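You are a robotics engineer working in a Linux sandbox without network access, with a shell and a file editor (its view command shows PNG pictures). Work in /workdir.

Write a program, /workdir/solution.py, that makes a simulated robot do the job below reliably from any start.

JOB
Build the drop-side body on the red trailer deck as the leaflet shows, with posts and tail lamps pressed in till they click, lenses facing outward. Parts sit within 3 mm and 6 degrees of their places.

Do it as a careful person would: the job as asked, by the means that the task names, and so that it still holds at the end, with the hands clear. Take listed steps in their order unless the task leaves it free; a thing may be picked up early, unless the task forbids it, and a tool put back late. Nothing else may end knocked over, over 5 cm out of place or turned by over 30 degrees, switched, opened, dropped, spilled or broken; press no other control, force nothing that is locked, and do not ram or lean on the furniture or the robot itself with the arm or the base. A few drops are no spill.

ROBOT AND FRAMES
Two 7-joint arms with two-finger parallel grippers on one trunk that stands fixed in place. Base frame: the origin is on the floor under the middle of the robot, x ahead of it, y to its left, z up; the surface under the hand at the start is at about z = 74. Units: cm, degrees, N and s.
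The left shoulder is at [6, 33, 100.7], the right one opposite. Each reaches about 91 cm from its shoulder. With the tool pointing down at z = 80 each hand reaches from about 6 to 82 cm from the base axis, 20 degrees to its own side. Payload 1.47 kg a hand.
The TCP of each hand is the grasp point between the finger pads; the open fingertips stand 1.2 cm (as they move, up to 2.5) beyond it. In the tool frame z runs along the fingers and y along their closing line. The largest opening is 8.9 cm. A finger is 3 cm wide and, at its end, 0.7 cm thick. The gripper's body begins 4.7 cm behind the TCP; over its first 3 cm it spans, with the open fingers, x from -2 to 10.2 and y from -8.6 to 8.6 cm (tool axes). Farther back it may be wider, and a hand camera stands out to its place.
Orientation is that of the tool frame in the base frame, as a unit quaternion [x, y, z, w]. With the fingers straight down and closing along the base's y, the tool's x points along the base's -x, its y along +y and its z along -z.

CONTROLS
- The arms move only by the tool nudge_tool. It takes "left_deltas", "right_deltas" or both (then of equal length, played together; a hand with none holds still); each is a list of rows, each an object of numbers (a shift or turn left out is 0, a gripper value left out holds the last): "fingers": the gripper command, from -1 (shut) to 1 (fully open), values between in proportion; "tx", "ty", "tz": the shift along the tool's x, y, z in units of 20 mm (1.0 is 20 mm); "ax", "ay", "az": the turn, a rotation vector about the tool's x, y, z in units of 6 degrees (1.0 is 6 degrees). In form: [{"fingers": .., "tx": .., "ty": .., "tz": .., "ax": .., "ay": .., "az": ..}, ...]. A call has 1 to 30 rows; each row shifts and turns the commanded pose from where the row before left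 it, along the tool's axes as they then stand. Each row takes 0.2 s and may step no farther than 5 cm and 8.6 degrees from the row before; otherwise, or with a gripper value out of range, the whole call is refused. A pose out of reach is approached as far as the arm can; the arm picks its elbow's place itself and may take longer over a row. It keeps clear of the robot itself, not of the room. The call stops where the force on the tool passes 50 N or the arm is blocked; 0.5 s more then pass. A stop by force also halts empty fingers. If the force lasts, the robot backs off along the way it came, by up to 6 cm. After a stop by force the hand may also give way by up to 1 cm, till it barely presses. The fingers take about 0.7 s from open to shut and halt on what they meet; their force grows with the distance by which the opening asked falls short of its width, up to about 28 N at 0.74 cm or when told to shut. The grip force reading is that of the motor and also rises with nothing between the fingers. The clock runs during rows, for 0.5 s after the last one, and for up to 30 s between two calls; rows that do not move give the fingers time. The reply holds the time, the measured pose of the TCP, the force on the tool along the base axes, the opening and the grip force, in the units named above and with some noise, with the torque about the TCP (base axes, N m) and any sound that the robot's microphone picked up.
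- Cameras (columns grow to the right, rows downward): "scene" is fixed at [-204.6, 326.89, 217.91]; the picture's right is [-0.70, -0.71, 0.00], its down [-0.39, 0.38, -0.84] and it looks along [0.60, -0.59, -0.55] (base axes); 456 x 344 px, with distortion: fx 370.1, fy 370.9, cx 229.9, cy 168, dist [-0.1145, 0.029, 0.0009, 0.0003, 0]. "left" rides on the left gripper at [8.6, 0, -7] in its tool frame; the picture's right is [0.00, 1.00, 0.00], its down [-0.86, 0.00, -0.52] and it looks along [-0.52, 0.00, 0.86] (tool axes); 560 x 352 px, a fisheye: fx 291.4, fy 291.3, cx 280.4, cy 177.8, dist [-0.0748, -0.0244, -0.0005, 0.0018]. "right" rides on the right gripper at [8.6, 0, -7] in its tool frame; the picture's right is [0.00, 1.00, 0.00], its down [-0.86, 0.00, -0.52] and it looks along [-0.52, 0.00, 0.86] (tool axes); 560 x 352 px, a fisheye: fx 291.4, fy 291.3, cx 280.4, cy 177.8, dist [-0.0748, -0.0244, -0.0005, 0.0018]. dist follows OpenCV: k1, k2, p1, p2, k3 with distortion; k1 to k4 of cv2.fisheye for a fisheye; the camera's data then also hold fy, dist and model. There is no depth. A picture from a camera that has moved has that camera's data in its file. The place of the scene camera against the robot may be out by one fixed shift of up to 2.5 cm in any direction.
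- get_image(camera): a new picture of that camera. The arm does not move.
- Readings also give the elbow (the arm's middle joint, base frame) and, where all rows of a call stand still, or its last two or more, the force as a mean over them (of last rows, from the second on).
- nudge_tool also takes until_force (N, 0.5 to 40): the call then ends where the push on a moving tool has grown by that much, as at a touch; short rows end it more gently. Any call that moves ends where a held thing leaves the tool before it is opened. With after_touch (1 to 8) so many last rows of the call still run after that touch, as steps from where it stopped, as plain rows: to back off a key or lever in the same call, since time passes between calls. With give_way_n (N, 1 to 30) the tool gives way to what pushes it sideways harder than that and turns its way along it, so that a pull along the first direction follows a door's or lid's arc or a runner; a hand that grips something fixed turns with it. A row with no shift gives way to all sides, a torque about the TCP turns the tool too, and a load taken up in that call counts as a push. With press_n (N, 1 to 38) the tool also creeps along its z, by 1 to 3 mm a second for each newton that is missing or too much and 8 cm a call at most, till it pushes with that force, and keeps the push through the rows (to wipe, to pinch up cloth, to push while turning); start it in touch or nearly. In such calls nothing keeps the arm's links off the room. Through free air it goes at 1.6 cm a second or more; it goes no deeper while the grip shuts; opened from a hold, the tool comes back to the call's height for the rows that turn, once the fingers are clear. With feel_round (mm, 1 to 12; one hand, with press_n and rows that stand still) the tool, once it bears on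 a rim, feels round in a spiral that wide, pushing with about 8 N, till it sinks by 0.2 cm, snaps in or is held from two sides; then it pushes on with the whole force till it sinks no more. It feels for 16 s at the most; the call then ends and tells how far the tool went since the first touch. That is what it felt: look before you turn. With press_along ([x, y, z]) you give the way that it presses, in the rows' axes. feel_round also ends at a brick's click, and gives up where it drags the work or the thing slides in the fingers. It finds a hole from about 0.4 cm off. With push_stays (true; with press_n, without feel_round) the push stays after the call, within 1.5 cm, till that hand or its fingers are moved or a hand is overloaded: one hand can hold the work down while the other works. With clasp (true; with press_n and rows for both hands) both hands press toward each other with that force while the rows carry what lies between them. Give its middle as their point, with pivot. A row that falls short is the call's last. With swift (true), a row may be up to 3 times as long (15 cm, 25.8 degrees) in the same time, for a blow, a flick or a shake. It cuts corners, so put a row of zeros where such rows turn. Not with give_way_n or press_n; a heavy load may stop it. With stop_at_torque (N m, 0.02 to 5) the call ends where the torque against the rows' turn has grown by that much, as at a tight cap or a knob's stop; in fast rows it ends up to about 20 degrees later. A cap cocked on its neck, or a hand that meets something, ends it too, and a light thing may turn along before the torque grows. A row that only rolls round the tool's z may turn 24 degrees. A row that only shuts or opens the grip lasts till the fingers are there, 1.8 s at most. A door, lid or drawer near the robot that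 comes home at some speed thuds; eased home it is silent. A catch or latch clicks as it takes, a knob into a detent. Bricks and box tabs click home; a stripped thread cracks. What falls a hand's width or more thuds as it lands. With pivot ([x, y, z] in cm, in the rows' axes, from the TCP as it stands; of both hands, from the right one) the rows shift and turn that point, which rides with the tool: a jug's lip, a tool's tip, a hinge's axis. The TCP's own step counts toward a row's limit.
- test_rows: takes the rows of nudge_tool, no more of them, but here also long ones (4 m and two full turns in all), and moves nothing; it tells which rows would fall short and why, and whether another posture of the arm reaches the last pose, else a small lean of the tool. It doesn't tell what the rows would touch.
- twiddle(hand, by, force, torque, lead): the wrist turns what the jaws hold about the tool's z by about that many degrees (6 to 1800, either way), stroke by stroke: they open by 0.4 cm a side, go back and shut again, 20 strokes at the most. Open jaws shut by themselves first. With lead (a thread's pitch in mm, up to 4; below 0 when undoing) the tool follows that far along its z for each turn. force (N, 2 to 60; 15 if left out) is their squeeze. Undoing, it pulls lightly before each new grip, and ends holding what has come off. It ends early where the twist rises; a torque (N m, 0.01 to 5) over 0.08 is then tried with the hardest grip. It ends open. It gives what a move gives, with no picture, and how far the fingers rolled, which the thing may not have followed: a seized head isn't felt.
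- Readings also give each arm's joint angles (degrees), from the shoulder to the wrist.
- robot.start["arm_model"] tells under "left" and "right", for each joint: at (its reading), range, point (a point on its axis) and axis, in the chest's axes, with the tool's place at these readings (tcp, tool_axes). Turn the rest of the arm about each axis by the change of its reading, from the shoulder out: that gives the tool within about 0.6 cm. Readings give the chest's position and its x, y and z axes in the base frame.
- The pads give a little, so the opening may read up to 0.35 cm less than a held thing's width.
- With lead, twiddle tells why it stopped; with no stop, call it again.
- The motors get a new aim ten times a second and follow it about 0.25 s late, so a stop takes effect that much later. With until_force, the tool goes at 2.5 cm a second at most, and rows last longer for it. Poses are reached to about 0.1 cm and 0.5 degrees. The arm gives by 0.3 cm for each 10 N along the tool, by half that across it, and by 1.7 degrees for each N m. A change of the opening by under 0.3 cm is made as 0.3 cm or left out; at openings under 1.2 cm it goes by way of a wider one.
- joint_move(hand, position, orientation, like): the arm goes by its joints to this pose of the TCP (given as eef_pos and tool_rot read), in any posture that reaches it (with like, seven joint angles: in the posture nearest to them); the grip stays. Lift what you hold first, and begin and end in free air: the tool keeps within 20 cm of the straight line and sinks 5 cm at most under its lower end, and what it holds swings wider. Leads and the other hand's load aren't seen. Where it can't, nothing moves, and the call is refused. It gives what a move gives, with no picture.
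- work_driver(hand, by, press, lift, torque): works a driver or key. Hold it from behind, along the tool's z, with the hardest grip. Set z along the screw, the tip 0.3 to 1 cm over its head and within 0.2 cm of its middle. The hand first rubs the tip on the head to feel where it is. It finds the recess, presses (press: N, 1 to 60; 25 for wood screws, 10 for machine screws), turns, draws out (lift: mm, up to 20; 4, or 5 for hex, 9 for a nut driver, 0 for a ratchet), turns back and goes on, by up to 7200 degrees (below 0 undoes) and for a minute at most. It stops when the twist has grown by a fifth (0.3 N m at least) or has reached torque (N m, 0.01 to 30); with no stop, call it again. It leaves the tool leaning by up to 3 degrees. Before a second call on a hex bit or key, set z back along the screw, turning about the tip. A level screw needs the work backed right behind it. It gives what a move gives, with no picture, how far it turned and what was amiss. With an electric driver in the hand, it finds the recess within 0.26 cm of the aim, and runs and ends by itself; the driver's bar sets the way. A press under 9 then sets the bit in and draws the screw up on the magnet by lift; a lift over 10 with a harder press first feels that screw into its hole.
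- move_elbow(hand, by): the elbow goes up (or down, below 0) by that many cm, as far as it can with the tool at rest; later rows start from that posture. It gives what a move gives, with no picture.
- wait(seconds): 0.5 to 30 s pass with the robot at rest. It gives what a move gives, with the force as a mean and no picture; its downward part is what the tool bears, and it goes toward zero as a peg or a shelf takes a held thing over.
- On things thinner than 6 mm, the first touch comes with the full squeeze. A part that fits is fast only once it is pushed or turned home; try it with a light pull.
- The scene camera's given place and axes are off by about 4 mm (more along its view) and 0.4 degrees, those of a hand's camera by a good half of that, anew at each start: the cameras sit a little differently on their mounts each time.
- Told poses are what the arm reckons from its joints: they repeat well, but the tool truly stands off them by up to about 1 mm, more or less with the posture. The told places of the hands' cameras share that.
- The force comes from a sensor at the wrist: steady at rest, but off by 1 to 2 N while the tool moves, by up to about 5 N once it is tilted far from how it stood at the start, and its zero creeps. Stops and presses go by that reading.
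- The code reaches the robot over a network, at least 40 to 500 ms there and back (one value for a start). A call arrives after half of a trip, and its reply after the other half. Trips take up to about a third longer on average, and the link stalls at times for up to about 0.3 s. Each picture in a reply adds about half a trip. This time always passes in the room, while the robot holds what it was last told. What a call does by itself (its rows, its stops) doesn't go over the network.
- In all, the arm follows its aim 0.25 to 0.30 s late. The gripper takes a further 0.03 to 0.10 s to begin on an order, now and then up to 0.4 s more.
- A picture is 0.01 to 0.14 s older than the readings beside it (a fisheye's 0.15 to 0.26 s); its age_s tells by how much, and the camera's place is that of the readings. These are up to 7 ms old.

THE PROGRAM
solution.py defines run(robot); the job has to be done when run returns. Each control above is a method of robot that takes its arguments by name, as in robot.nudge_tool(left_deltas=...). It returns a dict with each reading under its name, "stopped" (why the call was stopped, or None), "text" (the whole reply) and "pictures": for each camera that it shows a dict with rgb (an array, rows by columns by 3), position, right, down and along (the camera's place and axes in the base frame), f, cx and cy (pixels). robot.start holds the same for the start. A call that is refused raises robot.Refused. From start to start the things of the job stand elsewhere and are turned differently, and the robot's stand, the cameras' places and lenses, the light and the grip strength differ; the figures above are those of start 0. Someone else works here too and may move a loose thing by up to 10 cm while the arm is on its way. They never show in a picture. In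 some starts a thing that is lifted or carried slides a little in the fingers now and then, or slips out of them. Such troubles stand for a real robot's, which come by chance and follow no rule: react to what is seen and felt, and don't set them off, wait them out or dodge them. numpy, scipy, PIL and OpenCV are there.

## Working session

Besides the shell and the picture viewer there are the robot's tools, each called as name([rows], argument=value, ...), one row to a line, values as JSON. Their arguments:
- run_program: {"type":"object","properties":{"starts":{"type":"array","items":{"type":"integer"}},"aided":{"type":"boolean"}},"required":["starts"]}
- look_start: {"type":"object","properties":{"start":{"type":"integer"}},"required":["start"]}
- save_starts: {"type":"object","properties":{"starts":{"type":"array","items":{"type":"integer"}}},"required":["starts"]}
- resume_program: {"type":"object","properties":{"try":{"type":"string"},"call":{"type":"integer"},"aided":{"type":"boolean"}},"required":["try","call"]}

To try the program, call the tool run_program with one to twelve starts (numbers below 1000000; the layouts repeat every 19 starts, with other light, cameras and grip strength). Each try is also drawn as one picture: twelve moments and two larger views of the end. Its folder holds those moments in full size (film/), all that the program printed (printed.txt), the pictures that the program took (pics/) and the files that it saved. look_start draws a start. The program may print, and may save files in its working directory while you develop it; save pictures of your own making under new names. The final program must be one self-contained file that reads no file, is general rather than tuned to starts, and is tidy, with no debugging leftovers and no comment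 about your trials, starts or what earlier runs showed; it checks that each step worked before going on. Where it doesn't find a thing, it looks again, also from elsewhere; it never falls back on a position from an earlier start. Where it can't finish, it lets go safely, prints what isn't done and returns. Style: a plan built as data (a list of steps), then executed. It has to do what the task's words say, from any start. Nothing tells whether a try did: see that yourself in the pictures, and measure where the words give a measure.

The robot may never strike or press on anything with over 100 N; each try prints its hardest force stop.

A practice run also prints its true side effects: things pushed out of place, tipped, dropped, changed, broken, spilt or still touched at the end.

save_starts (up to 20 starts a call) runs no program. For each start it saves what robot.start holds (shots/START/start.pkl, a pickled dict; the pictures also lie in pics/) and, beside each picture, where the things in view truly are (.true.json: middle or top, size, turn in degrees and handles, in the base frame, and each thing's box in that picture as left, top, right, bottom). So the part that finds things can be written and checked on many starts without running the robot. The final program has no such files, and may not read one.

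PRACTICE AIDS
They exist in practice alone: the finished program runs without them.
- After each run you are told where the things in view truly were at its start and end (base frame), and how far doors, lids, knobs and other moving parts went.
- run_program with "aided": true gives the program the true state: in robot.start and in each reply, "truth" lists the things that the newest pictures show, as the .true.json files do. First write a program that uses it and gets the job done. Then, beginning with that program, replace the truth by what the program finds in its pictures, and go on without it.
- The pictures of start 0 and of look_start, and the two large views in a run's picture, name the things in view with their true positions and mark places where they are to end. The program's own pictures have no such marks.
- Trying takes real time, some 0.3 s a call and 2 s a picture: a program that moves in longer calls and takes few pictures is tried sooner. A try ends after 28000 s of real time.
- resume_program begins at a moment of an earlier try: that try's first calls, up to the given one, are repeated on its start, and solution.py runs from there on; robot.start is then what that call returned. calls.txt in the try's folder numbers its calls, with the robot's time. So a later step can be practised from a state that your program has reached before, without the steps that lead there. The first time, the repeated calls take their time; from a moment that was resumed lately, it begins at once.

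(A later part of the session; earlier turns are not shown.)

View /workdir/runs/047_start123/film.png

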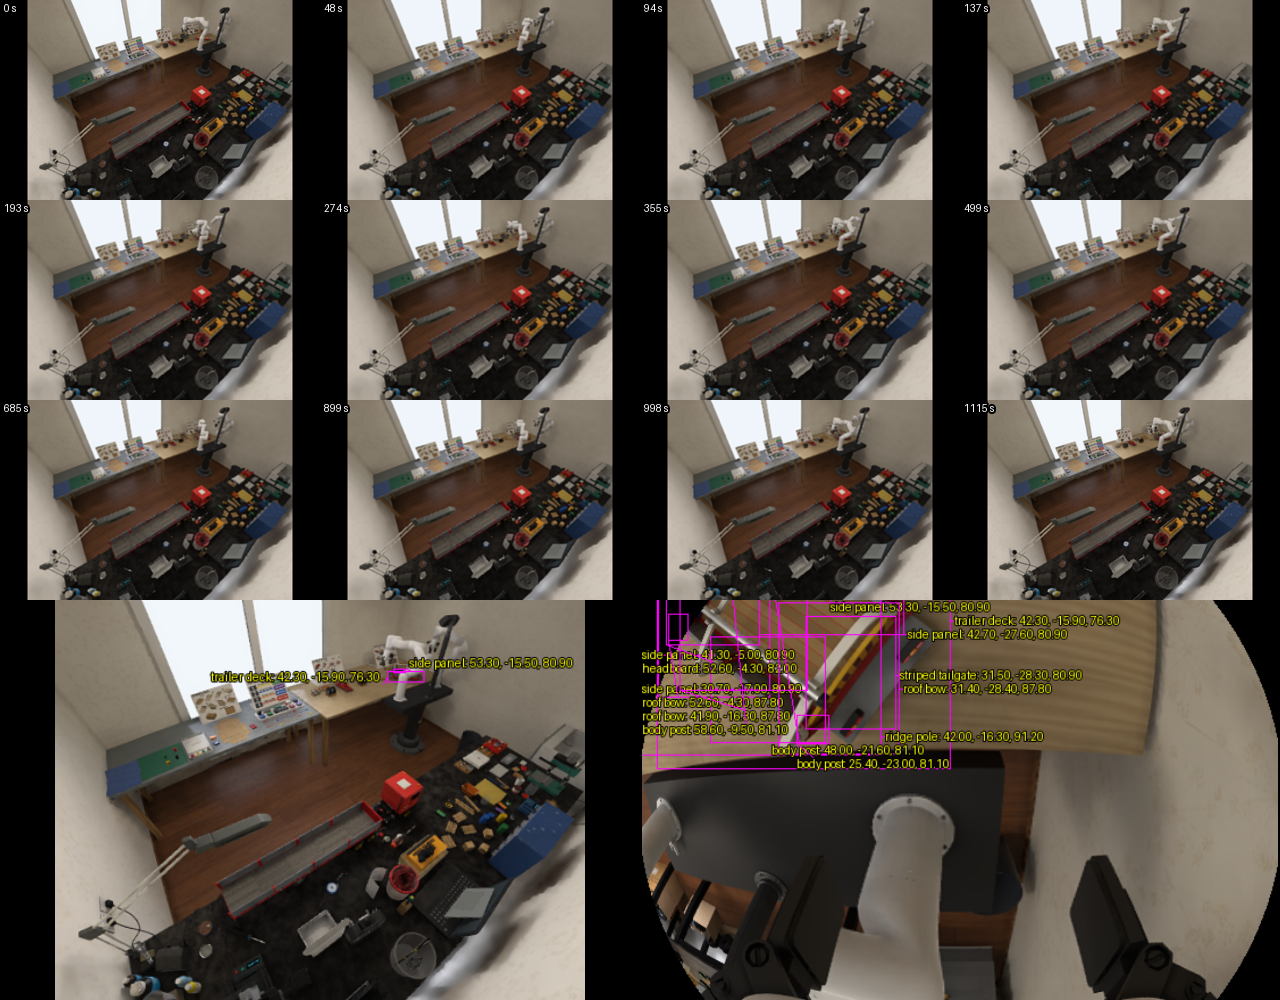

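run_program(starts=[124,125,126,127,128,129,130,131])

```text
start 124: the program ran to its end; ended at 1138 s after 476 calls; force stops 1, the hardest at 50 N; side effects: none; picture: runs/048_start124/film.png
truly, at the start (base frame, cm): trailer deck middle [59.9, -14.8, 76.3], turned -88.0 degrees; side panel middle [62.4, 18.8, 77.1], turned -65.0 degrees; side panel middle [65.4, 20.2, 77.1], turned -65.0 degrees; side panel middle [68.4, 21.6, 77.1], turned -65.0 degrees; side panel middle [71.4, 23.0, 77.1], turned -65.0 degrees; striped tailgate middle [74.4, 24.4, 77.1], turned -65.0 degrees; headboard middle [77.4, 25.8, 78.2], turned -65.0 degrees; roof bow middle [48.7, -48.7, 79.0], turned -120.0 degrees; roof bow middle [52.2, -50.8, 79.0], turned -120.0 degrees; roof bow middle [55.6, -52.8, 79.0], turned -120.0 degrees; ridge pole middle [75.8, -19.5, 77.4], turned -87.0 degrees; model toolbox middle [44.7, 12.9, 75.5], turned 58.0 degrees; model fire extinguisher middle [74.4, 2.0, 76.1], turned -42.0 degrees; body post middle [69.2, -46.6, 78.5], turned -85.0 degrees; body post middle [74.0, -46.2, 78.5], turned -85.0 degrees; body post middle [69.6, -51.4, 78.5], turned -85.0 degrees
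truly, at the end (base frame, cm): trailer deck middle [59.8, -14.8, 76.3], turned -89.0 degrees; side panel middle [51.7, -7.4, 80.9], turned -89.0 degrees; side panel middle [52.0, -23.5, 80.9], turned -89.0 degrees; side panel middle [67.7, -7.2, 80.9], turned -89.0 degrees; side panel middle [68.0, -23.2, 80.9], turned -89.0 degrees; striped tailgate middle [60.2, -31.3, 80.9], turned 1.0 degrees; headboard middle [59.6, 0.7, 82.0], turned -179.0 degrees; roof bow middle [59.4, 0.7, 87.8], turned 1.0 degrees; roof bow middle [59.8, -15.3, 87.8], turned -179.0 degrees; roof bow middle [60.1, -31.4, 87.8], turned -179.0 degrees; ridge pole middle [59.7, -15.3, 91.2], turned -89.0 degrees; model toolbox middle [57.0, 4.6, 79.3], turned -89.0 degrees; model fire extinguisher middle [64.0, 4.8, 79.9], turned 79.0 degrees; body post middle [51.5, 0.5, 81.1], turned -179.0 degrees; body post middle [52.1, -31.5, 81.1], turned 91.0 degrees; body post middle [51.8, -15.5, 81.1], turned -89.0 degrees

start 125: the program ran to its end; ended at 1955 s after 774 calls; force stops 0; side effects: none; picture: runs/048_start125/film.png
truly, at the start (base frame, cm): trailer deck middle [58.7, -1.0, 76.3], turned -80.0 degrees; side panel middle [70.1, 37.6, 77.1], turned -110.0 degrees; side panel middle [73.2, 36.4, 77.1], turned -110.0 degrees; side panel middle [76.3, 35.3, 77.1], turned -110.0 degrees; side panel middle [79.4, 34.1, 77.1], turned -110.0 degrees; striped tailgate middle [82.5, 33.0, 77.1], turned -110.0 degrees; headboard middle [85.6, 31.9, 78.2], turned -110.0 degrees; roof bow middle [45.9, -35.2, 79.0], turned -97.0 degrees; roof bow middle [49.9, -35.7, 79.0], turned -97.0 degrees; roof bow middle [53.8, -36.1, 79.0], turned -97.0 degrees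; ridge pole middle [75.3, -4.8, 77.4], turned -88.0 degrees; model toolbox middle [55.1, 48.7, 75.5], turned 128.0 degrees; model fire extinguisher middle [33.7, 22.6, 76.1], turned -175.0 degrees; body post middle [68.3, -35.3, 78.5], turned -83.0 degrees; body post middle [73.1, -34.7, 78.5], turned -83.0 degrees; body post middle [68.9, -40.0, 78.5], turned -83.0 degrees
truly, at the end (base frame, cm): trailer deck middle [58.6, -1.1, 76.3], turned -79.0 degrees; side panel middle [49.4, 4.7, 80.9], turned 100.0 degrees; side panel middle [65.1, 7.7, 80.9], turned -80.0 degrees; side panel middle [52.3, -10.9, 80.9], turned 101.0 degrees; side panel middle [68.0, -8.0, 80.9], turned 101.0 degrees; striped tailgate middle [61.6, -17.3, 80.9], turned -169.0 degrees; headboard middle [55.8, 14.1, 82.0], turned -169.0 degrees; roof bow middle [58.7, -1.7, 87.8], turned 10.0 degrees; roof bow middle [61.6, -17.3, 87.8], turned -169.0 degrees; roof bow middle [43.5, 14.9, 74.6], turned -167.0 degrees; ridge pole middle [77.2, -4.5, 76.4], turned -78.0 degrees; model toolbox middle [52.6, 17.5, 79.3], turned 101.0 degrees; model fire extinguisher middle [59.4, 18.9, 79.9], turned 106.0 degrees; body post middle [47.9, 12.7, 81.1], turned -80.0 degrees; body post middle [69.5, -15.9, 81.1], turned -79.0 degrees; body post middle [50.8, -3.1, 81.1], turned -79.0 degrees
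Trying again: the post slipped out of the fingers
Trying again: the headboard slipped out of the fingers
Trying again: the headboard had to be pulled into the open
Trying again: the roof bow is not in its place
Trying again: the roof bow had to be pulled into the open
Trying again: the roof bow had to be pulled into the open
Trying again: the roof bow slipped out of the fingers
Trying again: the roof bow had to be pulled into the open
Trying again: the roof bow slipped out of the fingers
Stopped: no hand can bring a roof bow to its place.
Not done: 1 x roof bow.
Not done: 1 x ridge pole.

start 126: the program ran to its end; ended at 1067 s after 475 calls; force stops 0; side effects: none; picture: runs/048_start126/film.png
truly, at the start (base frame, cm): trailer deck middle [44.7, -7.3, 76.3], turned 32.0 degrees; side panel middle [63.9, 29.8, 77.1], turned -97.0 degrees; side panel middle [67.2, 29.4, 77.1], turned -97.0 degrees; side panel middle [70.4, 29.0, 77.1], turned -97.0 degrees; side panel middle [73.7, 28.6, 77.1], turned -97.0 degrees; striped tailgate middle [77.0, 28.2, 77.1], turned -97.0 degrees; headboard middle [80.3, 27.8, 78.2], turned -97.0 degrees; roof bow middle [49.8, -41.0, 79.0], turned -108.0 degrees; roof bow middle [53.6, -42.2, 79.0], turned -108.0 degrees; roof bow middle [57.4, -43.4, 79.0], turned -108.0 degrees; ridge pole middle [74.8, -6.9, 77.4], turned -97.0 degrees; model toolbox middle [54.1, 44.5, 75.5], turned -169.0 degrees; model fire extinguisher middle [88.3, 27.4, 76.1], turned -99.0 degrees; body post middle [68.6, -30.9, 78.5], turned -92.0 degrees; body post middle [73.4, -31.0, 78.5], turned -92.0 degrees; body post middle [68.5, -35.7, 78.5], turned -92.0 degrees
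truly, at the end (base frame, cm): trailer deck middle [44.7, -7.3, 76.3], turned 32.0 degrees; side panel middle [42.5, -18.0, 80.9], turned -148.0 degrees; side panel middle [34.2, -4.4, 80.9], turned 32.0 degrees; side panel middle [56.2, -9.6, 80.9], turned 32.0 degrees; side panel middle [47.8, 4.0, 80.9], turned 32.0 degrees; striped tailgate middle [58.7, 1.4, 80.9], turned 122.0 degrees; headboard middle [31.6, -15.5, 82.0], turned -58.0 degrees; roof bow middle [45.1, -7.1, 87.8], turned -58.0 degrees; roof bow middle [58.8, 1.3, 87.8], turned 122.0 degrees; roof bow middle [31.6, -15.5, 87.8], turned 122.0 degrees; ridge pole middle [45.2, -7.0, 91.2], turned -149.0 degrees; model toolbox middle [29.4, -19.6, 79.3], turned -148.0 degrees; model fire extinguisher middle [25.8, -13.6, 79.9], turned 83.0 degrees; body post middle [62.9, -5.5, 81.1], turned -148.0 degrees; body post middle [35.7, -22.3, 81.1], turned -58.0 degrees; body post middle [40.9, -0.2, 81.1], turned -58.0 degrees

start 127: the program ran to its end; ended at 777 s after 328 calls; force stops 0; side effects: none; picture: runs/048_start127/film.png
truly, at the start (base frame, cm): trailer deck middle [56.9, -1.0, 76.3], turned -79.0 degrees; side panel middle [61.2, 32.8, 77.1], turned -90.0 degrees; side panel middle [64.5, 32.8, 77.1], turned -90.0 degrees; side panel middle [67.8, 32.8, 77.1], turned -90.0 degrees; side panel middle [71.1, 32.8, 77.1], turned -90.0 degrees; striped tailgate middle [74.4, 32.8, 77.1], turned -90.0 degrees; headboard middle [77.7, 32.8, 78.2], turned -90.0 degrees; roof bow middle [48.7, -39.5, 79.0], turned -59.0 degrees; roof bow middle [52.2, -37.4, 79.0], turned -59.0 degrees; roof bow middle [55.6, -35.4, 79.0], turned -59.0 degrees; ridge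 pole middle [75.9, 4.2, 77.4], turned -92.0 degrees; model toolbox middle [54.0, 42.9, 75.5], turned 97.0 degrees; body post middle [68.9, -30.0, 78.5], turned -106.0 degrees; body post middle [73.6, -31.4, 78.5], turned -106.0 degrees; body post middle [67.6, -34.6, 78.5], turned -106.0 degrees; body post middle [72.2, -36.0, 78.5], turned -106.0 degrees
truly, at the end (base frame, cm): trailer deck middle [56.8, -1.0, 76.3], turned -79.0 degrees; side panel middle [47.5, 4.8, 80.9], turned -79.0 degrees; side panel middle [63.2, 7.9, 80.9], turned 101.0 degrees; side panel middle [50.5, -10.9, 80.9], turned -79.0 degrees; side panel middle [66.3, -7.8, 80.9], turned 101.0 degrees; striped tailgate middle [59.9, -17.2, 80.9], turned 11.0 degrees; headboard middle [77.7, 32.8, 78.2], turned -90.0 degrees; roof bow middle [48.7, -39.5, 79.0], turned -59.0 degrees; roof bow middle [52.2, -37.4, 79.0], turned -59.0 degrees; roof bow middle [55.6, -35.4, 79.0], turned -59.0 degrees; ridge pole middle [75.9, 4.2, 77.4], turned -92.0 degrees; body post middle [64.7, 0.0, 81.1], turned 101.0 degrees; body post middle [49.0, -3.0, 81.1], turned 101.0 degrees; body post middle [67.7, -15.7, 81.1], turned 101.0 degrees; body post middle [46.0, 12.7, 81.1], turned 101.0 degrees; body post middle [52.0, -18.7, 81.1], turned 101.0 degrees
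Stopped: no hand can bring a headboard to its place.
Not done: 1 x headboard.
Not done: 3 x roof bow.
Not done: 1 x ridge pole.

start 128: the program ran to its end; ended at 912 s after 339 calls; force stops 0; side effects: none; picture: runs/048_start128/film.png
truly, at the start (base frame, cm): trailer deck middle [62.0, 0.7, 76.3], turned -90.0 degrees; side panel middle [63.8, 33.9, 77.1], turned -99.0 degrees; side panel middle [67.1, 33.4, 77.1], turned -99.0 degrees; side panel middle [70.4, 32.9, 77.1], turned -99.0 degrees; side panel middle [73.6, 32.4, 77.1], turned -99.0 degrees; striped tailgate middle [76.9, 31.9, 77.1], turned -99.0 degrees; headboard middle [80.1, 31.4, 78.2], turned -99.0 degrees; roof bow middle [49.7, -32.4, 79.0], turned -91.0 degrees; roof bow middle [53.7, -32.5, 79.0], turned -91.0 degrees; roof bow middle [57.7, -32.6, 79.0], turned -91.0 degrees; ridge pole middle [77.9, -4.4, 77.4], turned -86.0 degrees; model toolbox middle [40.0, 21.7, 75.5], turned 58.0 degrees; model fire extinguisher middle [70.9, 45.6, 76.1], turned 64.0 degrees; body post middle [71.7, -27.0, 78.5], turned -115.0 degrees; body post middle [76.1, -29.0, 78.5], turned -115.0 degrees; body post middle [69.7, -31.3, 78.5], turned -115.0 degrees
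truly, at the end (base frame, cm): trailer deck middle [62.0, 0.7, 76.3], turned -90.0 degrees; roof bow middle [49.7, -32.4, 79.0], turned -91.0 degrees; roof bow middle [53.7, -32.5, 79.0], turned -91.0 degrees; roof bow middle [57.7, -32.6, 79.0], turned -91.0 degrees; ridge pole middle [77.9, -4.4, 77.4], turned -86.0 degrees; model toolbox middle [40.0, 21.7, 75.5], turned 58.0 degrees; body post middle [71.7, -27.0, 78.5], turned -115.0 degrees; body post middle [76.1, -29.0, 78.5], turned -115.0 degrees; body post middle [69.7, -31.3, 78.5], turned -115.0 degrees; body post middle [74.0, -33.4, 78.5], turned -115.0 degrees; body post middle [67.6, -35.6, 78.5], turned -115.0 degrees; body post middle [71.9, -37.7, 78.5], turned -115.0 degrees; tail lamp middle [64.2, -26.1, 74.6], turned -50.0 degrees; tail lamp middle [56.4, -19.6, 79.0], turned -90.0 degrees; pin board middle [53.7, -32.5, 74.9], turned -91.0 degrees
Trying again: the tail lamp slipped out of the fingers
Trying again: the tail lamp had to be pulled into the open
Trying again: the tail lamp had to be pulled into the open
Trying again: the tail lamp had to be pulled into the open
Trying again: the tail lamp had to be pulled into the open
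Trying again: the tail lamp had to be pulled into the open
Trying again: the tail lamp had to be pulled into the open
Trying again: the tail lamp had to be pulled into the open
Trying again: the tail lamp had to be pulled into the open
Trying again: the tail lamp had to be pulled into the open
Trying again: the tail lamp had to be pulled into the open
Trying again: the tail lamp had to be pulled into the open
Stopped: the tail lamp had to be pulled into the open.
Not done: 1 x tail lamp.
Not done: 1 x fire extinguisher.
Not done: 1 x toolbox.
Not done: 6 x post.
Not done: 4 x side panel.
Not done: 1 x tailgate.
Not done: 1 x headboard.
Not done: 3 x roof bow.
Not done: 1 x ridge pole.

start 129: the program ran to its end; ended at 1104 s after 510 calls; force stops 0; side effects: none; picture: runs/048_start129/film.png
truly, at the start (base frame, cm): trailer deck middle [48.5, -2.6, 76.3], turned 26.0 degrees; side panel middle [62.4, 29.7, 77.1], turned -107.0 degrees; side panel middle [65.6, 28.8, 77.1], turned -107.0 degrees; side panel middle [68.7, 27.9, 77.1], turned -107.0 degrees; side panel middle [71.9, 26.9, 77.1], turned -107.0 degrees; striped tailgate middle [75.0, 26.0, 77.1], turned -107.0 degrees; headboard middle [78.2, 25.0, 78.2], turned -107.0 degrees; roof bow middle [50.5, -38.7, 79.0], turned -57.0 degrees; roof bow middle [53.9, -36.6, 79.0], turned -57.0 degrees; roof bow middle [57.2, -34.4, 79.0], turned -57.0 degrees; ridge pole middle [75.8, -12.9, 77.4], turned -90.0 degrees; model toolbox middle [44.1, 26.8, 75.5], turned -85.0 degrees; model fire extinguisher middle [49.0, 22.9, 76.1], turned 91.0 degrees; body post middle [73.1, -37.8, 78.5], turned -92.0 degrees; body post middle [77.9, -37.9, 78.5], turned -92.0 degrees;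 body post middle [72.9, -42.6, 78.5], turned -92.0 degrees
truly, at the end (base frame, cm): trailer deck middle [48.5, -2.5, 76.3], turned 26.0 degrees; side panel middle [45.2, -13.0, 80.9], turned 26.0 degrees; side panel middle [38.2, 1.4, 80.9], turned 26.0 degrees; side panel middle [59.6, -6.1, 80.9], turned 26.0 degrees; side panel middle [52.6, 8.4, 80.9], turned 26.0 degrees; striped tailgate middle [63.3, 4.5, 80.9], turned 116.0 degrees; headboard middle [34.5, -9.3, 82.0], turned 116.0 degrees; roof bow middle [34.6, -9.3, 87.8], turned -64.0 degrees; roof bow middle [49.0, -2.3, 87.8], turned 116.0 degrees; roof bow middle [63.4, 4.7, 87.8], turned -64.0 degrees; ridge pole middle [49.0, -2.3, 91.2], turned -154.0 degrees; model toolbox middle [32.0, -13.2, 79.3], turned -155.0 degrees; model fire extinguisher middle [28.9, -7.0, 79.9], turned -64.0 degrees; body post middle [52.4, -9.5, 81.1], turned -154.0 degrees; body post middle [45.5, 4.9, 81.1], turned 26.0 degrees; body post middle [31.1, -2.1, 81.1], turned -154.0 degrees
Trying again: the tail lamp had to be pulled into the open
Trying again: the fingers missed the toolbox
Trying again: the toolbox was not where it had been

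start 130: the program ran to its end; ended at 951 s after 454 calls; force stops 0; side effects: none; picture: runs/048_start130/film.png
truly, at the start (base frame, cm): trailer deck middle [47.7, -7.0, 76.3], turned 43.0 degrees; side panel middle [61.3, 28.0, 77.1], turned -93.0 degrees; side panel middle [64.6, 27.8, 77.1], turned -93.0 degrees; side panel middle [67.9, 27.7, 77.1], turned -93.0 degrees; side panel middle [71.2, 27.5, 77.1], turned -93.0 degrees; striped tailgate middle [74.5, 27.3, 77.1], turned -93.0 degrees; headboard middle [77.8, 27.1, 78.2], turned -93.0 degrees; roof bow middle [46.1, -41.0, 79.0], turned -106.0 degrees; roof bow middle [50.0, -42.1, 79.0], turned -106.0 degrees; roof bow middle [53.8, -43.1, 79.0], turned -106.0 degrees; ridge pole middle [75.9, -11.7, 77.4], turned -93.0 degrees; model toolbox middle [52.2, 43.8, 75.5], turned 90.0 degrees; model fire extinguisher middle [74.1, 41.4, 76.1], turned -172.0 degrees; body post middle [66.7, -37.4, 78.5], turned -88.0 degrees; body post middle [71.5, -37.2, 78.5], turned -88.0 degrees; body post middle [66.8, -42.2, 78.5], turned -88.0 degrees
truly, at the end (base frame, cm): trailer deck middle [47.7, -7.0, 76.3], turned 43.0 degrees; side panel middle [47.6, -18.0, 80.9], turned 43.0 degrees; side panel middle [36.7, -6.2, 80.9], turned 43.0 degrees; side panel middle [59.3, -7.1, 80.9], turned 43.0 degrees; side panel middle [48.5, 4.6, 80.9], turned 43.0 degrees; headboard middle [36.3, -17.6, 82.0], turned 133.0 degrees; roof bow middle [36.3, -17.5, 87.8], turned -47.0 degrees; roof bow middle [48.1, -6.6, 87.8], turned 133.0 degrees; roof bow middle [59.9, 4.2, 87.8], turned 133.0 degrees; ridge pole middle [48.2, -6.6, 91.2], turned -138.0 degrees; model toolbox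 middle [35.0, -22.0, 79.3], turned 43.0 degrees; model fire extinguisher middle [30.3, -16.9, 79.9], turned 171.0 degrees; body post middle [41.7, -23.4, 81.1], turned -47.0 degrees; body post middle [53.5, -12.6, 81.1], turned -48.0 degrees; body post middle [42.7, -0.8, 81.1], turned -47.0 degrees; body post middle [30.9, -11.6, 81.1], turned -47.0 degrees

start 131: the program ran to its end; ended at 1081 s after 492 calls; force stops 0; side effects: none; picture: runs/048_start131/film.png
truly, at the start (base frame, cm): trailer deck middle [45.5, -23.6, 76.3], turned 177.0 degrees; side panel middle [63.3, 19.4, 77.1], turned -83.0 degrees; side panel middle [66.6, 19.8, 77.1], turned -83.0 degrees; side panel middle [69.9, 20.2, 77.1], turned -83.0 degrees; side panel middle [73.2, 20.6, 77.1], turned -83.0 degrees; striped tailgate middle [76.4, 21.0, 77.1], turned -83.0 degrees; headboard middle [79.7, 21.4, 78.2], turned -83.0 degrees; roof bow middle [52.7, -49.9, 79.0], turned -74.0 degrees; roof bow middle [56.5, -48.8, 79.0], turned -74.0 degrees; roof bow middle [60.3, -47.7, 79.0], turned -74.0 degrees; ridge pole middle [71.7, -16.8, 77.4], turned -94.0 degrees; model toolbox middle [38.3, -9.6, 75.5], turned 89.0 degrees; model fire extinguisher middle [40.1, 8.8, 76.1], turned -86.0 degrees; body post middle [71.7, -41.6, 78.5], turned -75.0 degrees; body post middle [76.3, -40.3, 78.5], turned -75.0 degrees; body post middle [72.9, -46.2, 78.5], turned -75.0 degrees
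truly, at the end (base frame, cm): trailer deck middle [45.5, -23.6, 76.3], turned 177.0 degrees; side panel middle [37.5, -15.2, 80.9], turned -3.0 degrees; side panel middle [53.5, -16.1, 80.9], turned 177.0 degrees; side panel middle [52.5, -32.1, 80.9], turned -3.0 degrees; side panel middle [36.6, -31.1, 80.9], turned -3.0 degrees; striped tailgate middle [29.0, -22.7, 80.9], turned -93.0 degrees; headboard middle [61.0, -24.5, 82.0], turned -93.0 degrees; roof bow middle [61.0, -24.5, 87.8], turned -93.0 degrees; roof bow middle [45.1, -23.6, 87.8], turned 87.0 degrees; roof bow middle [29.1, -22.7, 87.8], turned -93.0 degrees; ridge pole middle [45.2, -23.5, 91.2], turned 177.0 degrees; model toolbox middle [65.2, -22.2, 79.3], turned -3.0 degrees; model fire extinguisher middle [64.8, -29.3, 79.9], turned 91.0 degrees; body post middle [61.4, -16.5, 81.1], turned -93.0 degrees; body post middle [44.6, -31.6, 81.1], turned 87.0 degrees; body post middle [60.5, -32.5, 81.1], turned -93.0 degrees
Trying again: the ridge pole does not sit right
Trying again: the ridge pole does not sit right
```

```bash
cd /workdir; echo ==127; tail -32 runs/048_start127/log.txt | cut -c1-170; ls runs/048_start127/s_* | tail -3; echo ==128; grep -n "^[A-Z]\{3,\} \|TROUBLE\|FOUND\|search" runs/048_start128/log.txt | cut -c1-150 | head -70
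```

```text
==127
== resume at 309
TAKE tailgate left lean 15 at [74.31 32.83 74.55] real 1076
   #310 t737 l fing2.2 [57.29 -9.62 92.50] e [0.05 -0.05 -0.01] 0.1 F [-0.  0.  0.] w2.16  
   #311 t739 l swing [72.34 38.55 90.72] e [0.01 0.00 0.03] 0.2 F [-0.  1.  0.] w2.16  
   #312 t740 l slide u7 [72.33 38.51 87.95] e [-0.00 -0.04 0.07] 0.2 F [0. 1. 0.] w2.16  
   #313 look l 055
  fit panel comb [0.06 0.04 -0.04 -0.00 -0.02 0.00] 0.70 380
  fit tailgate [0.00 0.03 -0.00 0.51 0.00 0.04] 0.81 77
   #314 t745 l slide u7 [74.35 37.27 79.99] e [-0.03 -0.02 -0.01] 0.1 F [-0.  1.  0.] w2.16  
   #315 t746 l fing0.0 [74.39 37.28 80.04] e [0.01 -0.01 0.04] 0.1 F [0. 1. 0.] w0.60  
   #316 t748 l slide u9 [74.40 37.32 83.05] e [0.02 0.03 0.05] 0.1 F [0. 1. 0.] w0.60  
SEAT tailgate left lean 15 at [59.84 -17.21 78.48] real 1090
   #317 t751 l slide [74.40 37.31 93.26] e [0.02 0.02 -0.05] 0.1 F [0. 1. 0.] w0.60  
   #318 t756 l swing [55.55 -18.05 93.26] e [0.05 -0.01 -0.05] 0.1 F [-0.  0. -0.] w0.60  
   #319 t758 l slide u7 [55.52 -18.03 91.05] e [0.02 0.01 0.04] 0.1 F [-0.  1.  0.] w0.60  
   #320 look l 056
  fit deck [-0.07 0.06 -0.10 -0.05 -0.01 0.11] 0.82 786
  fit load [-0.00 -0.00 0.00 -0.00 -0.18 -0.00] 0.00 0
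   #321 t760 l slide [55.43 -17.96 90.45] e [-0.01 0.02 0.03] 0.2 F [-0.  1. -0.] w0.60  
   #322 t765 l slide u5 [55.44 -18.02 83.84] e [0.00 -0.04 0.52] 0.2 F [-0. -0.  1.] w0.60 stopped in row 24 (left): UF 
  inserted True [0.00 -0.04 -0.08]
   #323 t766 l fing2.2 [55.44 -18.01 83.83] e [0.00 -0.03 -0.01] 0.2 F [-0.  0.  0.] w2.20  
   #324 t768 l slide [52.12 -18.21 91.65] e [-0.04 0.02 -0.02] 0.2 F [-0.  1.  0.] w2.20  
   #325 t770 l fing8.9 [52.14 -18.21 91.67] e [-0.02 0.02 0.00] 0.2 F [-0.  1.  0.] w8.88  
   #326 t772 l swing [57.97 -8.19 92.45] e [-0.04 -0.02 0.03] 0.2 F [-0.  1.  0.] w8.88  
   #327 look l 057
  fit deck [0.03 -0.07 0.04 0.01 0.00 -0.04] 0.71 591
  fit tailgate [-0.00 -0.12 -0.05 -1.41 -0.26 0.23] 0.88 77
  misfit 0.13 1.5
== resume at 327
   #328 t777 l swing [27.01 39.95 108.00] e [0.01 -0.05 0.00] 0.1 F [0. 1. 0.] w8.88  
END real 1129 cpu 54 mem 291
runs/048_start127/s_0291.pkl
runs/048_start127/s_0309.pkl
runs/048_start127/s_0327.pkl
==128
12:  search 0.40 0.35 0.34 [61.9  0.7 76.5]
30:  search 0.60 0.23 0.15 [72.  32.5 77.7]
31:  search 0.62 0.34 0.33 [ 71.8 -32.2  78.1]
32:  search 0.70 0.36 0.34 [ 53.7 -32.5  78.4]
33:  search 0.55 0.45 0.42 [77.7 -4.4 75.9]
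34:  search 0.78 0.19 0.16 [40.  21.5 75.5]
35:  search 0.55 0.40 0.32 [75.6 20.1 74.6]
36:  search 0.40 0.11 0.09 [56.6 44.6 74.6]
37:  search 0.23 [70.9 45.3 76.1]
42:  search 0.36 [70.9 45.4 76.1]
43:  search 0.88 0.21 0.08 [54.1 27.8 74.7]
45:TAKE tail lamp left lean 0 at [56.29 44.54 74.50] real 135
54:OFFER tail lamp left lean 43 at [42.00 0.19 84.39] real 150
60:TAKE tail lamp right lean 47 at [42.00 0.19 84.39] real 162
71:SEAT tail lamp right lean 0 at [56.42 -19.67 78.56] real 183
86:TAKE tail lamp left lean 15 at [75.81 19.98 74.50] real 224
96:REST tail lamp left lean 15 at [46.30 0.00 74.54] real 242
105:TAKE tail lamp left lean 0 at [46.30 0.00 74.54] real 264
115:OFFER tail lamp left lean 43 at [42.00 0.19 84.39] real 279
121:TAKE tail lamp right lean 47 at [42.00 0.19 84.39] real 292
131:SEAT tail lamp right lean 0 at [67.38 -19.57 78.66] real 313
133:  TROUBLE the tail lamp slipped out of the fingers
144:  search 0.50 0.48 0.47 [ 60.2 -27.3  74.6]
152:  search 0.54 0.51 0.41 [ 60.9 -27.9  75.1]
153:  FOUND [60.88 -27.90 75.07] up [0.96 -0.24 0.12] NoneType truth None
156:SWEEP tail lamp right lean 22 at [63.94 -27.36 74.94] real 376
164:  TROUBLE the tail lamp had to be pulled into the open
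175:  search 0.58 0.52 0.48 [ 61.2 -27.9  74.6]
183:  search 0.55 0.54 0.40 [ 61.2 -27.8  75.1]
184:  FOUND [61.17 -27.85 75.10] up [0.97 -0.19 0.15] NoneType truth None
187:SWEEP tail lamp right lean 22 at [64.24 -27.29 74.96] real 459
195:  TROUBLE the tail lamp had to be pulled into the open
206:  search 0.56 0.50 0.45 [ 61.1 -27.9  74.6]
214:  search 0.53 0.49 0.43 [ 61.1 -27.9  75. ]
215:  FOUND [61.12 -27.87 75.03] up [0.96 -0.19 0.20] NoneType truth None
218:SWEEP tail lamp right lean 22 at [64.18 -27.31 74.87] real 549
226:  TROUBLE the tail lamp had to be pulled into the open
237:  search 0.44 0.40 0.31 [ 61.3 -28.1  74.8]
244:  search 0.43 0.38 0.38 [ 61.3 -28.   74.9]
245:  FOUND [61.32 -27.98 74.91] up [0.87 -0.02 0.49] NoneType truth None
248:SWEEP tail lamp right lean 0 at [64.36 -27.37 74.68] real 634
256:  TROUBLE the tail lamp had to be pulled into the open
267:  search 0.64 0.58 0.53 [ 63.9 -27.8  74.6]
275:  search 0.58 0.57 0.50 [ 63.8 -27.7  74.6]
276:  FOUND [63.80 -27.74 74.60] up [1.00 0.00 0.00] NoneType truth None
279:SWEEP tail lamp right lean 0 at [66.11 -25.85 74.50] real 718
287:  TROUBLE the tail lamp had to be pulled into the open
298:  search 0.56 0.49 0.29 [ 65.5 -26.3  74.6]
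306:  search 0.55 0.49 0.46 [ 65.5 -26.1  74.6]
307:  FOUND [65.53 -26.14 74.60] up [1.00 0.00 0.00] NoneType truth None
310:SWEEP tail lamp right lean 0 at [64.22 -28.97 74.50] real 809
318:  TROUBLE the tail lamp had to be pulled into the open
329:  search 0.61 0.58 0.34 [ 64.6 -28.2  74.6]
337:  search 0.59 0.55 0.52 [ 64.5 -28.2  74.6]
338:  FOUND [64.48 -28.19 74.60] up [1.00 0.00 0.00] NoneType truth None
341:SWEEP tail lamp right lean 0 at [63.90 -25.52 74.50] real 891
349:  TROUBLE the tail lamp had to be pulled into the open
360:  search 0.54 0.54 0.41 [ 64.1 -26.   74.6]
368:  search 0.61 0.57 0.53 [ 64.1 -26.   74.6]
369:  FOUND [64.09 -26.01 74.60] up [1.00 0.00 0.00] NoneType truth None
372:SWEEP tail lamp right lean 0 at [64.28 -29.24 74.50] real 983
380:  TROUBLE the tail lamp had to be pulled into the open
391:  search 0.62 0.57 0.55 [ 64.2 -28.2  74.6]
399:  search 0.61 0.59 0.24 [ 64.2 -28.3  74.6]
400:  FOUND [64.21 -28.27 74.60] up [1.00 0.00 0.00] NoneType truth None
403:SWEEP tail lamp right lean 0 at [65.91 -25.89 74.50] real 1061
411:  TROUBLE the tail lamp had to be pulled into the open
422:  search 0.60 0.58 0.35 [ 65.4 -26.3  74.7]
430:  search 0.59 0.57 0.50 [ 65.4 -26.3  74.6]
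431:  FOUND [65.37 -26.28 74.60] up [1.00 0.00 0.00] NoneType truth None
```

```bash
cd /workdir; grep -n "^[A-Z]\{3,\} \|TROUBLE\|FOUND\|resume" runs/048_start125/log.txt | cut -c1-150 | tail -62; cat src/25_kinds.py
```

```text
538:TAKE tailgate left lean 30 at [78.67 32.77 74.79] real 1191
548:SEAT tailgate left lean 30 at [61.58 -17.41 78.67] real 1207
567:== resume at 375
568:DRAG panel comb left lean 0 at [70.22 34.55 73.98] real 1250
579:== resume at 384
580:TAKE headboard left lean 15 at [77.96 31.71 74.77] real 1276
591:SEAT headboard left lean 15 at [56.23 14.16 78.55] real 1293
592:  TROUBLE the headboard slipped out of the fingers
594:== resume at 393
609:  FOUND [76.75 15.08 76.85] up [-0.32 0.89 -0.34] NoneType truth None
634:== resume at 409
635:DRAG panel comb left lean 0 at [70.40 42.63 73.97] real 1377
647:== resume at 419
648:SWEEP headboard left lean 22 at [68.03 21.64 78.02] real 1412
655:  TROUBLE the headboard had to be pulled into the open
656:== resume at 425
675:  FOUND [76.40 13.59 77.15] up [0.17 0.81 0.57] NoneType truth None
699:== resume at 446
700:TAKE headboard left lean 60 at [79.07 12.76 75.22] real 1516
710:SEAT headboard left lean 15 at [56.12 14.38 78.48] real 1534
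768:DRAG panel comb left lean 0 at [78.32 34.48 73.96] real 1609
779:== resume at 486
780:TAKE roof bow right lean 0 at [45.78 -35.08 75.00] real 1638
791:SEAT roof bow right lean 0 at [58.88 -1.72 83.75] real 1653
807:== resume at 503
808:TAKE roof bow right lean 0 at [49.86 -35.68 74.98] real 1677
817:SEAT roof bow right lean 0 at [61.46 -17.17 83.74] real 1690
833:== resume at 518
834:TAKE roof bow right lean 0 at [53.76 -36.12 74.96] real 1715
843:SEAT roof bow right lean 0 at [56.01 14.36 83.56] real 1731
883:  TROUBLE the roof bow is not in its place
884:== resume at 549
902:  FOUND [55.60 18.54 74.65] up [0.00 1.00 0.00] NoneType truth None
945:== resume at 573
946:SWEEP roof bow left lean 22 at [53.58 13.86 74.65] real 2021
953:  TROUBLE the roof bow had to be pulled into the open
954:== resume at 579
973:  FOUND [53.28 17.88 74.65] up [0.00 1.00 0.00] NoneType truth None
1015:== resume at 603
1016:SWEEP roof bow left lean 22 at [51.25 13.20 74.65] real 2142
1023:  TROUBLE the roof bow had to be pulled into the open
1024:== resume at 609
1043:  FOUND [50.98 17.33 74.65] up [0.00 1.00 0.00] NoneType truth None
1085:== resume at 633
1086:TAKE roof bow right lean 20 at [51.91 13.44 74.65] real 2247
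1096:OFFER roof bow right lean 30 at [46.35 -1.66 86.76] real 2268
1097:  TROUBLE the roof bow slipped out of the fingers
1099:== resume at 642
1118:  FOUND [50.90 16.11 74.65] up [0.00 1.00 0.00] NoneType truth None
1161:== resume at 667
1162:SWEEP roof bow right lean 22 at [48.97 12.26 74.65] real 2366
1170:  TROUBLE the roof bow had to be pulled into the open
1171:== resume at 674
1190:  FOUND [47.91 16.22 74.65] up [0.00 1.00 0.00] NoneType truth None
1226:== resume at 698
1227:TAKE roof bow right lean 0 at [48.98 12.37 74.65] real 2487
1236:OFFER roof bow right lean 42 at [54.52 -2.66 99.34] real 2510
1237:  TROUBLE the roof bow slipped out of the fingers
1239:== resume at 706
1306:  FOUND [86.09 -15.08 75.04] up [-0.02 1.00 -0.02] NoneType truth None
1348:== resume at 773
1350:END real 2770 cpu 390 mem 350


# ---------------------------------------------------------------- the kinds of things, and how to hold them

FEW_LEANS = (0, -20, 20)
LEANS = (0, -15, 15, -30, 30, -45, 45)
STEEP_LEANS = LEANS + (-60, 60)


@dataclass(eq=False)
class Grip:
    """One way to hold a part."""
    tool: np.ndarray   # the pose of the TCP in the part's frame
    width: float
    cost: float = 0.0
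    play: float = 1.6  # how much wider the fingers stand as they come and go
    hold: int = -1     # grips that differ only by a symmetry of the part share this number

    @property
    def opening(self):
        return min(WIDE_OPEN, self.width + self.play)

    def closes_at(self, opening):
        """Whether shut fingers with this reading can have the part between them."""
        return max(self.width - 0.38, 0.2) < opening < self.width + 0.4

    @cached_property
    def body(self):
        return hand_body(self.opening, self.width).at(self.tool)


def pinches(frame, width, depth, leans=LEANS, cost=0.0, play=Grip.play):
    """Grips that close along the y axis of a frame and reach down its z axis, so far past its origin."""
    grips = []
    for lean in leans:
        tip = turn(y=lean) @ shift(-HALF_FINGER * np.clip(lean / 30, -1, 1))
        lowest = tip[2, 3] - HALF_FINGER * abs(tip[2, 0])
        tool = frame @ shift(z=-depth - lowest) @ tip @ DOWN @ shift(z=-fingertip(width))
        grips += [Grip(tool @ side, width, cost + (lean / 18) ** 2, play) for side in BOTH_SIDES]
    return grips


def even_turns(count):
    return [turn(z=360 * i / count) for i in range(count)]


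@dataclass(eq=False)
class Kind:
    """What things of one kind look like and how they are handled."""
    name: str
    shape: Shape
    colours: tuple      # the colours that give it away
    rests: tuple = ()   # how it can lie on a flat top: its turn, and the yaw after which that looks the same
    twins: tuple = (np.eye(4),)  # the turns that leave it as it is
    holds: tuple = ()   # its grips, apart from those that its twins add
    entry: float = 0.0  # how far it sinks from the first touch of its socket to its seat
    clicks: bool = False
    load: tuple = ()    # the parts that it holds at first, with their poses
    slack: tuple = (0.45, 5.0)  # how far it may seem to be off its seat, in cm and degrees
    is_panel: bool = False
    marks: tuple = ()   # the heights of dark lines on its faces that tell its top from its foot

    @property
    def is_long(self):
        """Whether the hand that holds it sees it only edge on."""
        return self.shape.radius > 5

    @cached_property
    def grips(self):
        """All its holds and their twins, apart from those in which the palm would meet it."""
        grips = {}
        for number, hold in enumerate(self.holds):
            behind_fingers = hold.body.solids.subset(slice(6, None))
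            if not behind_fingers.meet(self.shape.body.points, 0.0):
                for tool in (twin @ hold.tool for twin in self.twins):
                    grips.setdefault(tuple(np.round(tool, 2).ravel() + 0.0), replace(hold, tool=tool, hold=number))
        return list(grips.values())

    def pinch(self, grip):
        """The frame in the middle of what the pads touch, about which the part can swing."""
        points = carry(inverse(grip.tool), self.shape.face_points)
        beyond = np.maximum(np.abs(points[:, 0]) - HALF_FINGER, points[:, 2] - fingertip(grip.width))
        gaps = np.maximum(beyond, 0) + np.abs(np.abs(points[:, 1]) - grip.width / 2)
        return grip.tool @ pose(points[gaps < gaps.min() + 0.2].mean(axis=0) * (1, 0, 1))

    def twin_near(self, T, other):
        """Of the poses in which the thing looks as it does at T, the one that is turned least from another."""
        return min((T @ twin for twin in self.twins), key=lambda T: angle_between(T, other))

    def lying(self, height):
        """Its poses at rest on a top of this height, over the origin, each with its period of yaw."""
        return [(shift(z=height - carry(T, self.shape.face_points)[:, 2].min())
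                 @ pose(-carry(T, self.shape.centre) * (1, 1, 0)) @ T, period) for T, period in self.rests]


def lamp_kind():
    """A lying lamp is taken low by its ends, which leaves their upper half to the other hand."""
    front, back = shift(0.5) @ turn(y=90), shift(-0.5) @ turn(y=-90)
    holds = (pinches(shift(z=1.6), 3.4, 0.7, (0, -15, 15, -30, 30))
             + pinches(shift(z=-0.87) @ front, 3.4, 0.83, (0,), cost=1)
             + pinches(shift(z=-0.87) @ back, 3.4, 1.03, (0,), cost=1)
             + pinches(shift(z=0.8) @ front, 3.4, 0.83, STEEP_LEANS, play=1.2)
             + pinches(shift(z=0.2) @ front, 3.4, 0.83, (45, 52), cost=4)
             + pinches(shift(z=1.4) @ front, 3.4, 0.83, (-45, -52), cost=4)
             + pinches(shift(z=0.3) @ front @ turn(z=90), 2.64, 0.83, STEEP_LEANS, cost=3, play=1.2)
             + pinches(shift(z=0.8) @ back, 3.4, 1.03)
             + pinches(turn(x=180), 3.4, 0.62, (0, -30, 30), cost=2))
    rests = ((turn(y=-90), 360), (turn(y=90), 360), (turn(x=180), 360))
    return Kind("tail lamp", lamp_shape(), (RED, AMBER, BLACK), rests, holds=holds, entry=1.02, clicks=True)


def toolbox_kind():
    lid, end = shift(z=3.05), shift(0, 2.75, 1.5) @ turn(x=-90)
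    holds = (pinches(lid @ turn(z=90), 2.8, 1.7) + pinches(lid, 5.6, 1.7, cost=1)
             + pinches(shift(1.39, 0, -0.45) @ turn(y=90), 5.5, 2.0, (0,), cost=2)
             + pinches(shift(1.39, 0, 1.5) @ turn(y=90), 5.5, 2.0, FEW_LEANS, cost=3)
             + pinches(turn(x=180), 5.5, 1.2, cost=3) + pinches(turn(x=180) @ turn(z=90), 2.7, 1.2, cost=3)
             + pinches(end @ turn(z=90), 2.8, 1.5, cost=3))
    rests = ((np.eye(4), 180), (turn(y=90), 360), (turn(x=180), 180), (turn(x=90), 360))
    return Kind("toolbox", toolbox_shape(), (GREEN,), rests, BOTH_SIDES, holds, POCKET_DEPTH)


def extinguisher_kind():
    holds = (pinches(shift(z=3.4), 1.35, 1.9, STEEP_LEANS)
             + pinches(shift(0.65, 0, -0.3) @ turn(y=90), 1.35, 1.12, (0, 20), cost=2)
             + pinches(shift(0.65, 0, 1.7) @ turn(y=90), 1.35, 1.12, cost=2))
    rests = ((np.eye(4), 1), (turn(y=90), 360))
    return Kind("fire extinguisher", extinguisher_shape(), (RED,), rests, even_turns(12), holds, POCKET_DEPTH)


def post_kind():
    holds = pinches(shift(z=POST_HEIGHT), 1.6, 2.45) + pinches(turn(x=180), 1.6, 1.5, FEW_LEANS, cost=3)
    for z, leans in ((0.9, (0, 20)), (2.6, LEANS), (4.4, (0, -20))):
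        holds += pinches(shift(0.8, 0, z) @ turn(y=90), 1.6, 1.35, leans, cost=2)
    return Kind("post", post_shape(), (RED,), ((turn(y=90), 360),), even_turns(4), holds, 1.3, clicks=True)


def panel_kind(name, colour, marks, height=4.6, thickness=0.6, **looks):
    holds = pinches(shift(7.55, 0, 2.3) @ turn(y=90), thickness, 2.6, cost=4)
    for x, cost in ((0, 0), (2.5, 1), (4.5, 2.5)):
        holds += pinches(shift(x, 0, height), thickness, 1.9, STEEP_LEANS, cost)
    for x in (0, 4.5):
        holds += pinches(shift(x) @ turn(y=180), thickness, 1.9, cost=4)
    for x in (0, -3.8, 3.8) + ((-2.0, 2.0) if "crest" in looks else (-6.0, 6.0)):
        holds += pinches(shift(x, 0.3, height / 2) @ turn(x=-90), height, 0.47, FEW_LEANS, 3 + abs(x) / 2, play=1.2)
    rests = ((turn(x=90), 360),)
    return Kind(name, panel_shape(colour, **looks), (colour,), rests, BOTH_SIDES, holds, POST_HEIGHT,
                slack=(0.25, 3.0), is_panel=True, marks=marks)


def bow_kind():
    holds = pinches(shift(z=CRADLE_HEIGHT), 1.0, 1.1) + pinches(shift(4.0, 0, 6.63), 1.0, 1.1, cost=2)
    for x, z, slope in ((2.6, 6.52, 3), (4.4, 6.3, 8), (6.4, 5.85, 23), (8.0, 3.0, 90)):
        for side in (1, -1):
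            station = shift(side * x, 0, z) @ turn(y=side * slope)
            holds += pinches(station @ shift(y=0.5) @ turn(x=-90), 0.55, 0.85, FEW_LEANS, cost=2 + x / 3)
        if slope > 10:
            holds += pinches(station @ shift(z=0.27), 1.0, 1.1, (0, -30, 30), cost=30)
    holds += pinches(shift(3.0, 0, 6.25) @ turn(y=180), 1.0, 1.1, (0, -30, 30), cost=5)
    return Kind("roof bow", bow_shape(), (STEEL,), ((turn(x=90), 360),), BOTH_SIDES, holds, 1.1, slack=(0.3, 2.5))


def pole_kind():
    holds = []
    for x, cost in ((3.2, 0), (6.0, 1), (12.8, 6), (15.2, 9)):
        holds += pinches(shift(x), 0.8, 0.9, (0, -20, 20, -40, 40, 60), cost)
        holds += pinches(shift(x), 0.8, 0.35, (0,), cost + 4)
    twins = [side @ turn(x=roll) for side in BOTH_SIDES for roll in range(0, 360, 20)]
    return Kind("ridge pole", pole_shape(), (STEEL,), ((np.eye(4), 180),), twins, holds, 1.1, slack=(0.16, 3.0))


def holder_kind(name, shape, colours, period, load=(), holds=()):
    return Kind(name, shape, colours, ((np.eye(4), period),), holds=holds, load=load)


LAMP, TOOLBOX, EXTINGUISHER = lamp_kind(), toolbox_kind(), extinguisher_kind()
POST, BOW, POLE = post_kind(), bow_kind(), pole_kind()
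SIDE_PANEL = panel_kind("side panel", GREY, (1.02, 2.04, 3.06))
TAILGATE = panel_kind("tailgate", YELLOW, (0.75,), stripes=True)
HEADBOARD = panel_kind("headboard", BLUE, (), 6.8, 0.46, crest=True)

DECK = holder_kind("deck", deck_shape(), (RED, GREY), 360)
LEDGES = Shape.of(ledge_pieces(), 0.2)
POST_BLOCK = holder_kind("post block", board_shape(7.05, 4.4, 2.0), (RED,), 180,
                         [(POST, shift(x, y, 2.0)) for x in (-4.7, 0, 4.7) for y in (-2.35, 2.35)])
COMB = holder_kind("panel comb", comb_shape(), (GREY, YELLOW, BLUE), 360,
                   [(kind, shift(0, 3.3 * (slot - 2.5), 0.8))
                    for slot, kind in enumerate([SIDE_PANEL] * 4 + [TAILGATE, HEADBOARD])],
                   [grip for x in (-5.8, 5.8) for y in (-8.25, -4.95, 8.25)
                    for grip in pinches(shift(x, y, 2.2), 1.5, 0.8, (0, -15, 15), play=0.9)])
BOW_RACK = holder_kind("bow rack", board_shape(9.15, 5.4, 1.0), (STEEL,), 180,
                       [(BOW, shift(0, y, 1.0)) for y in (-4, 0, 4)])
POLE_REST = holder_kind("pole rest", pole_rest_shape(), (STEEL, BROWN), 180, [(POLE, shift(z=3.4))])
LAMP_BLOCK = holder_kind("lamp block", lamp_block_shape(), (BROWN,), 180)
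LEAFLET = holder_kind("leaflet", Shape.of(leaflet_pieces(), 0.6), (WHITE,), 360)


# ---------------------------------------------------------------- the plan, in the leaflet's order

@dataclass(eq=False)
class Step:
    """Parts of one kind that go to these seats on the deck, in any order."""
    kind: Kind
    seats: list
    looked_over: bool = False  # whether the whole trailer is inspected after it


PLAN = [
    Step(LAMP, [shift(x, y) for x, y in LAMP_SLOTS]),
    Step(EXTINGUISHER, [shift(-19.97, 4.53, -POCKET_DEPTH)]),
    Step(TOOLBOX, [shift(-19.95, -2.4, -POCKET_DEPTH)]),
    Step(POST, [shift(x, y) for x, y in POST_HOLES]),
    Step(SIDE_PANEL, [shift(x, y) for x in (-8, 8) for y in (-8, 8)]),
    Step(TAILGATE, [shift(16) @ turn(z=90)]),
    Step(HEADBOARD, [shift(-16) @ turn(z=90)]),
    Step(BOW, [shift(x, 0, POST_HEIGHT) @ turn(z=90) for x in (-16, 0, 16)], looked_over=True),
    Step(POLE, [shift(z=POST_HEIGHT + CRADLE_HEIGHT + 0.45)], looked_over=True),
]
```

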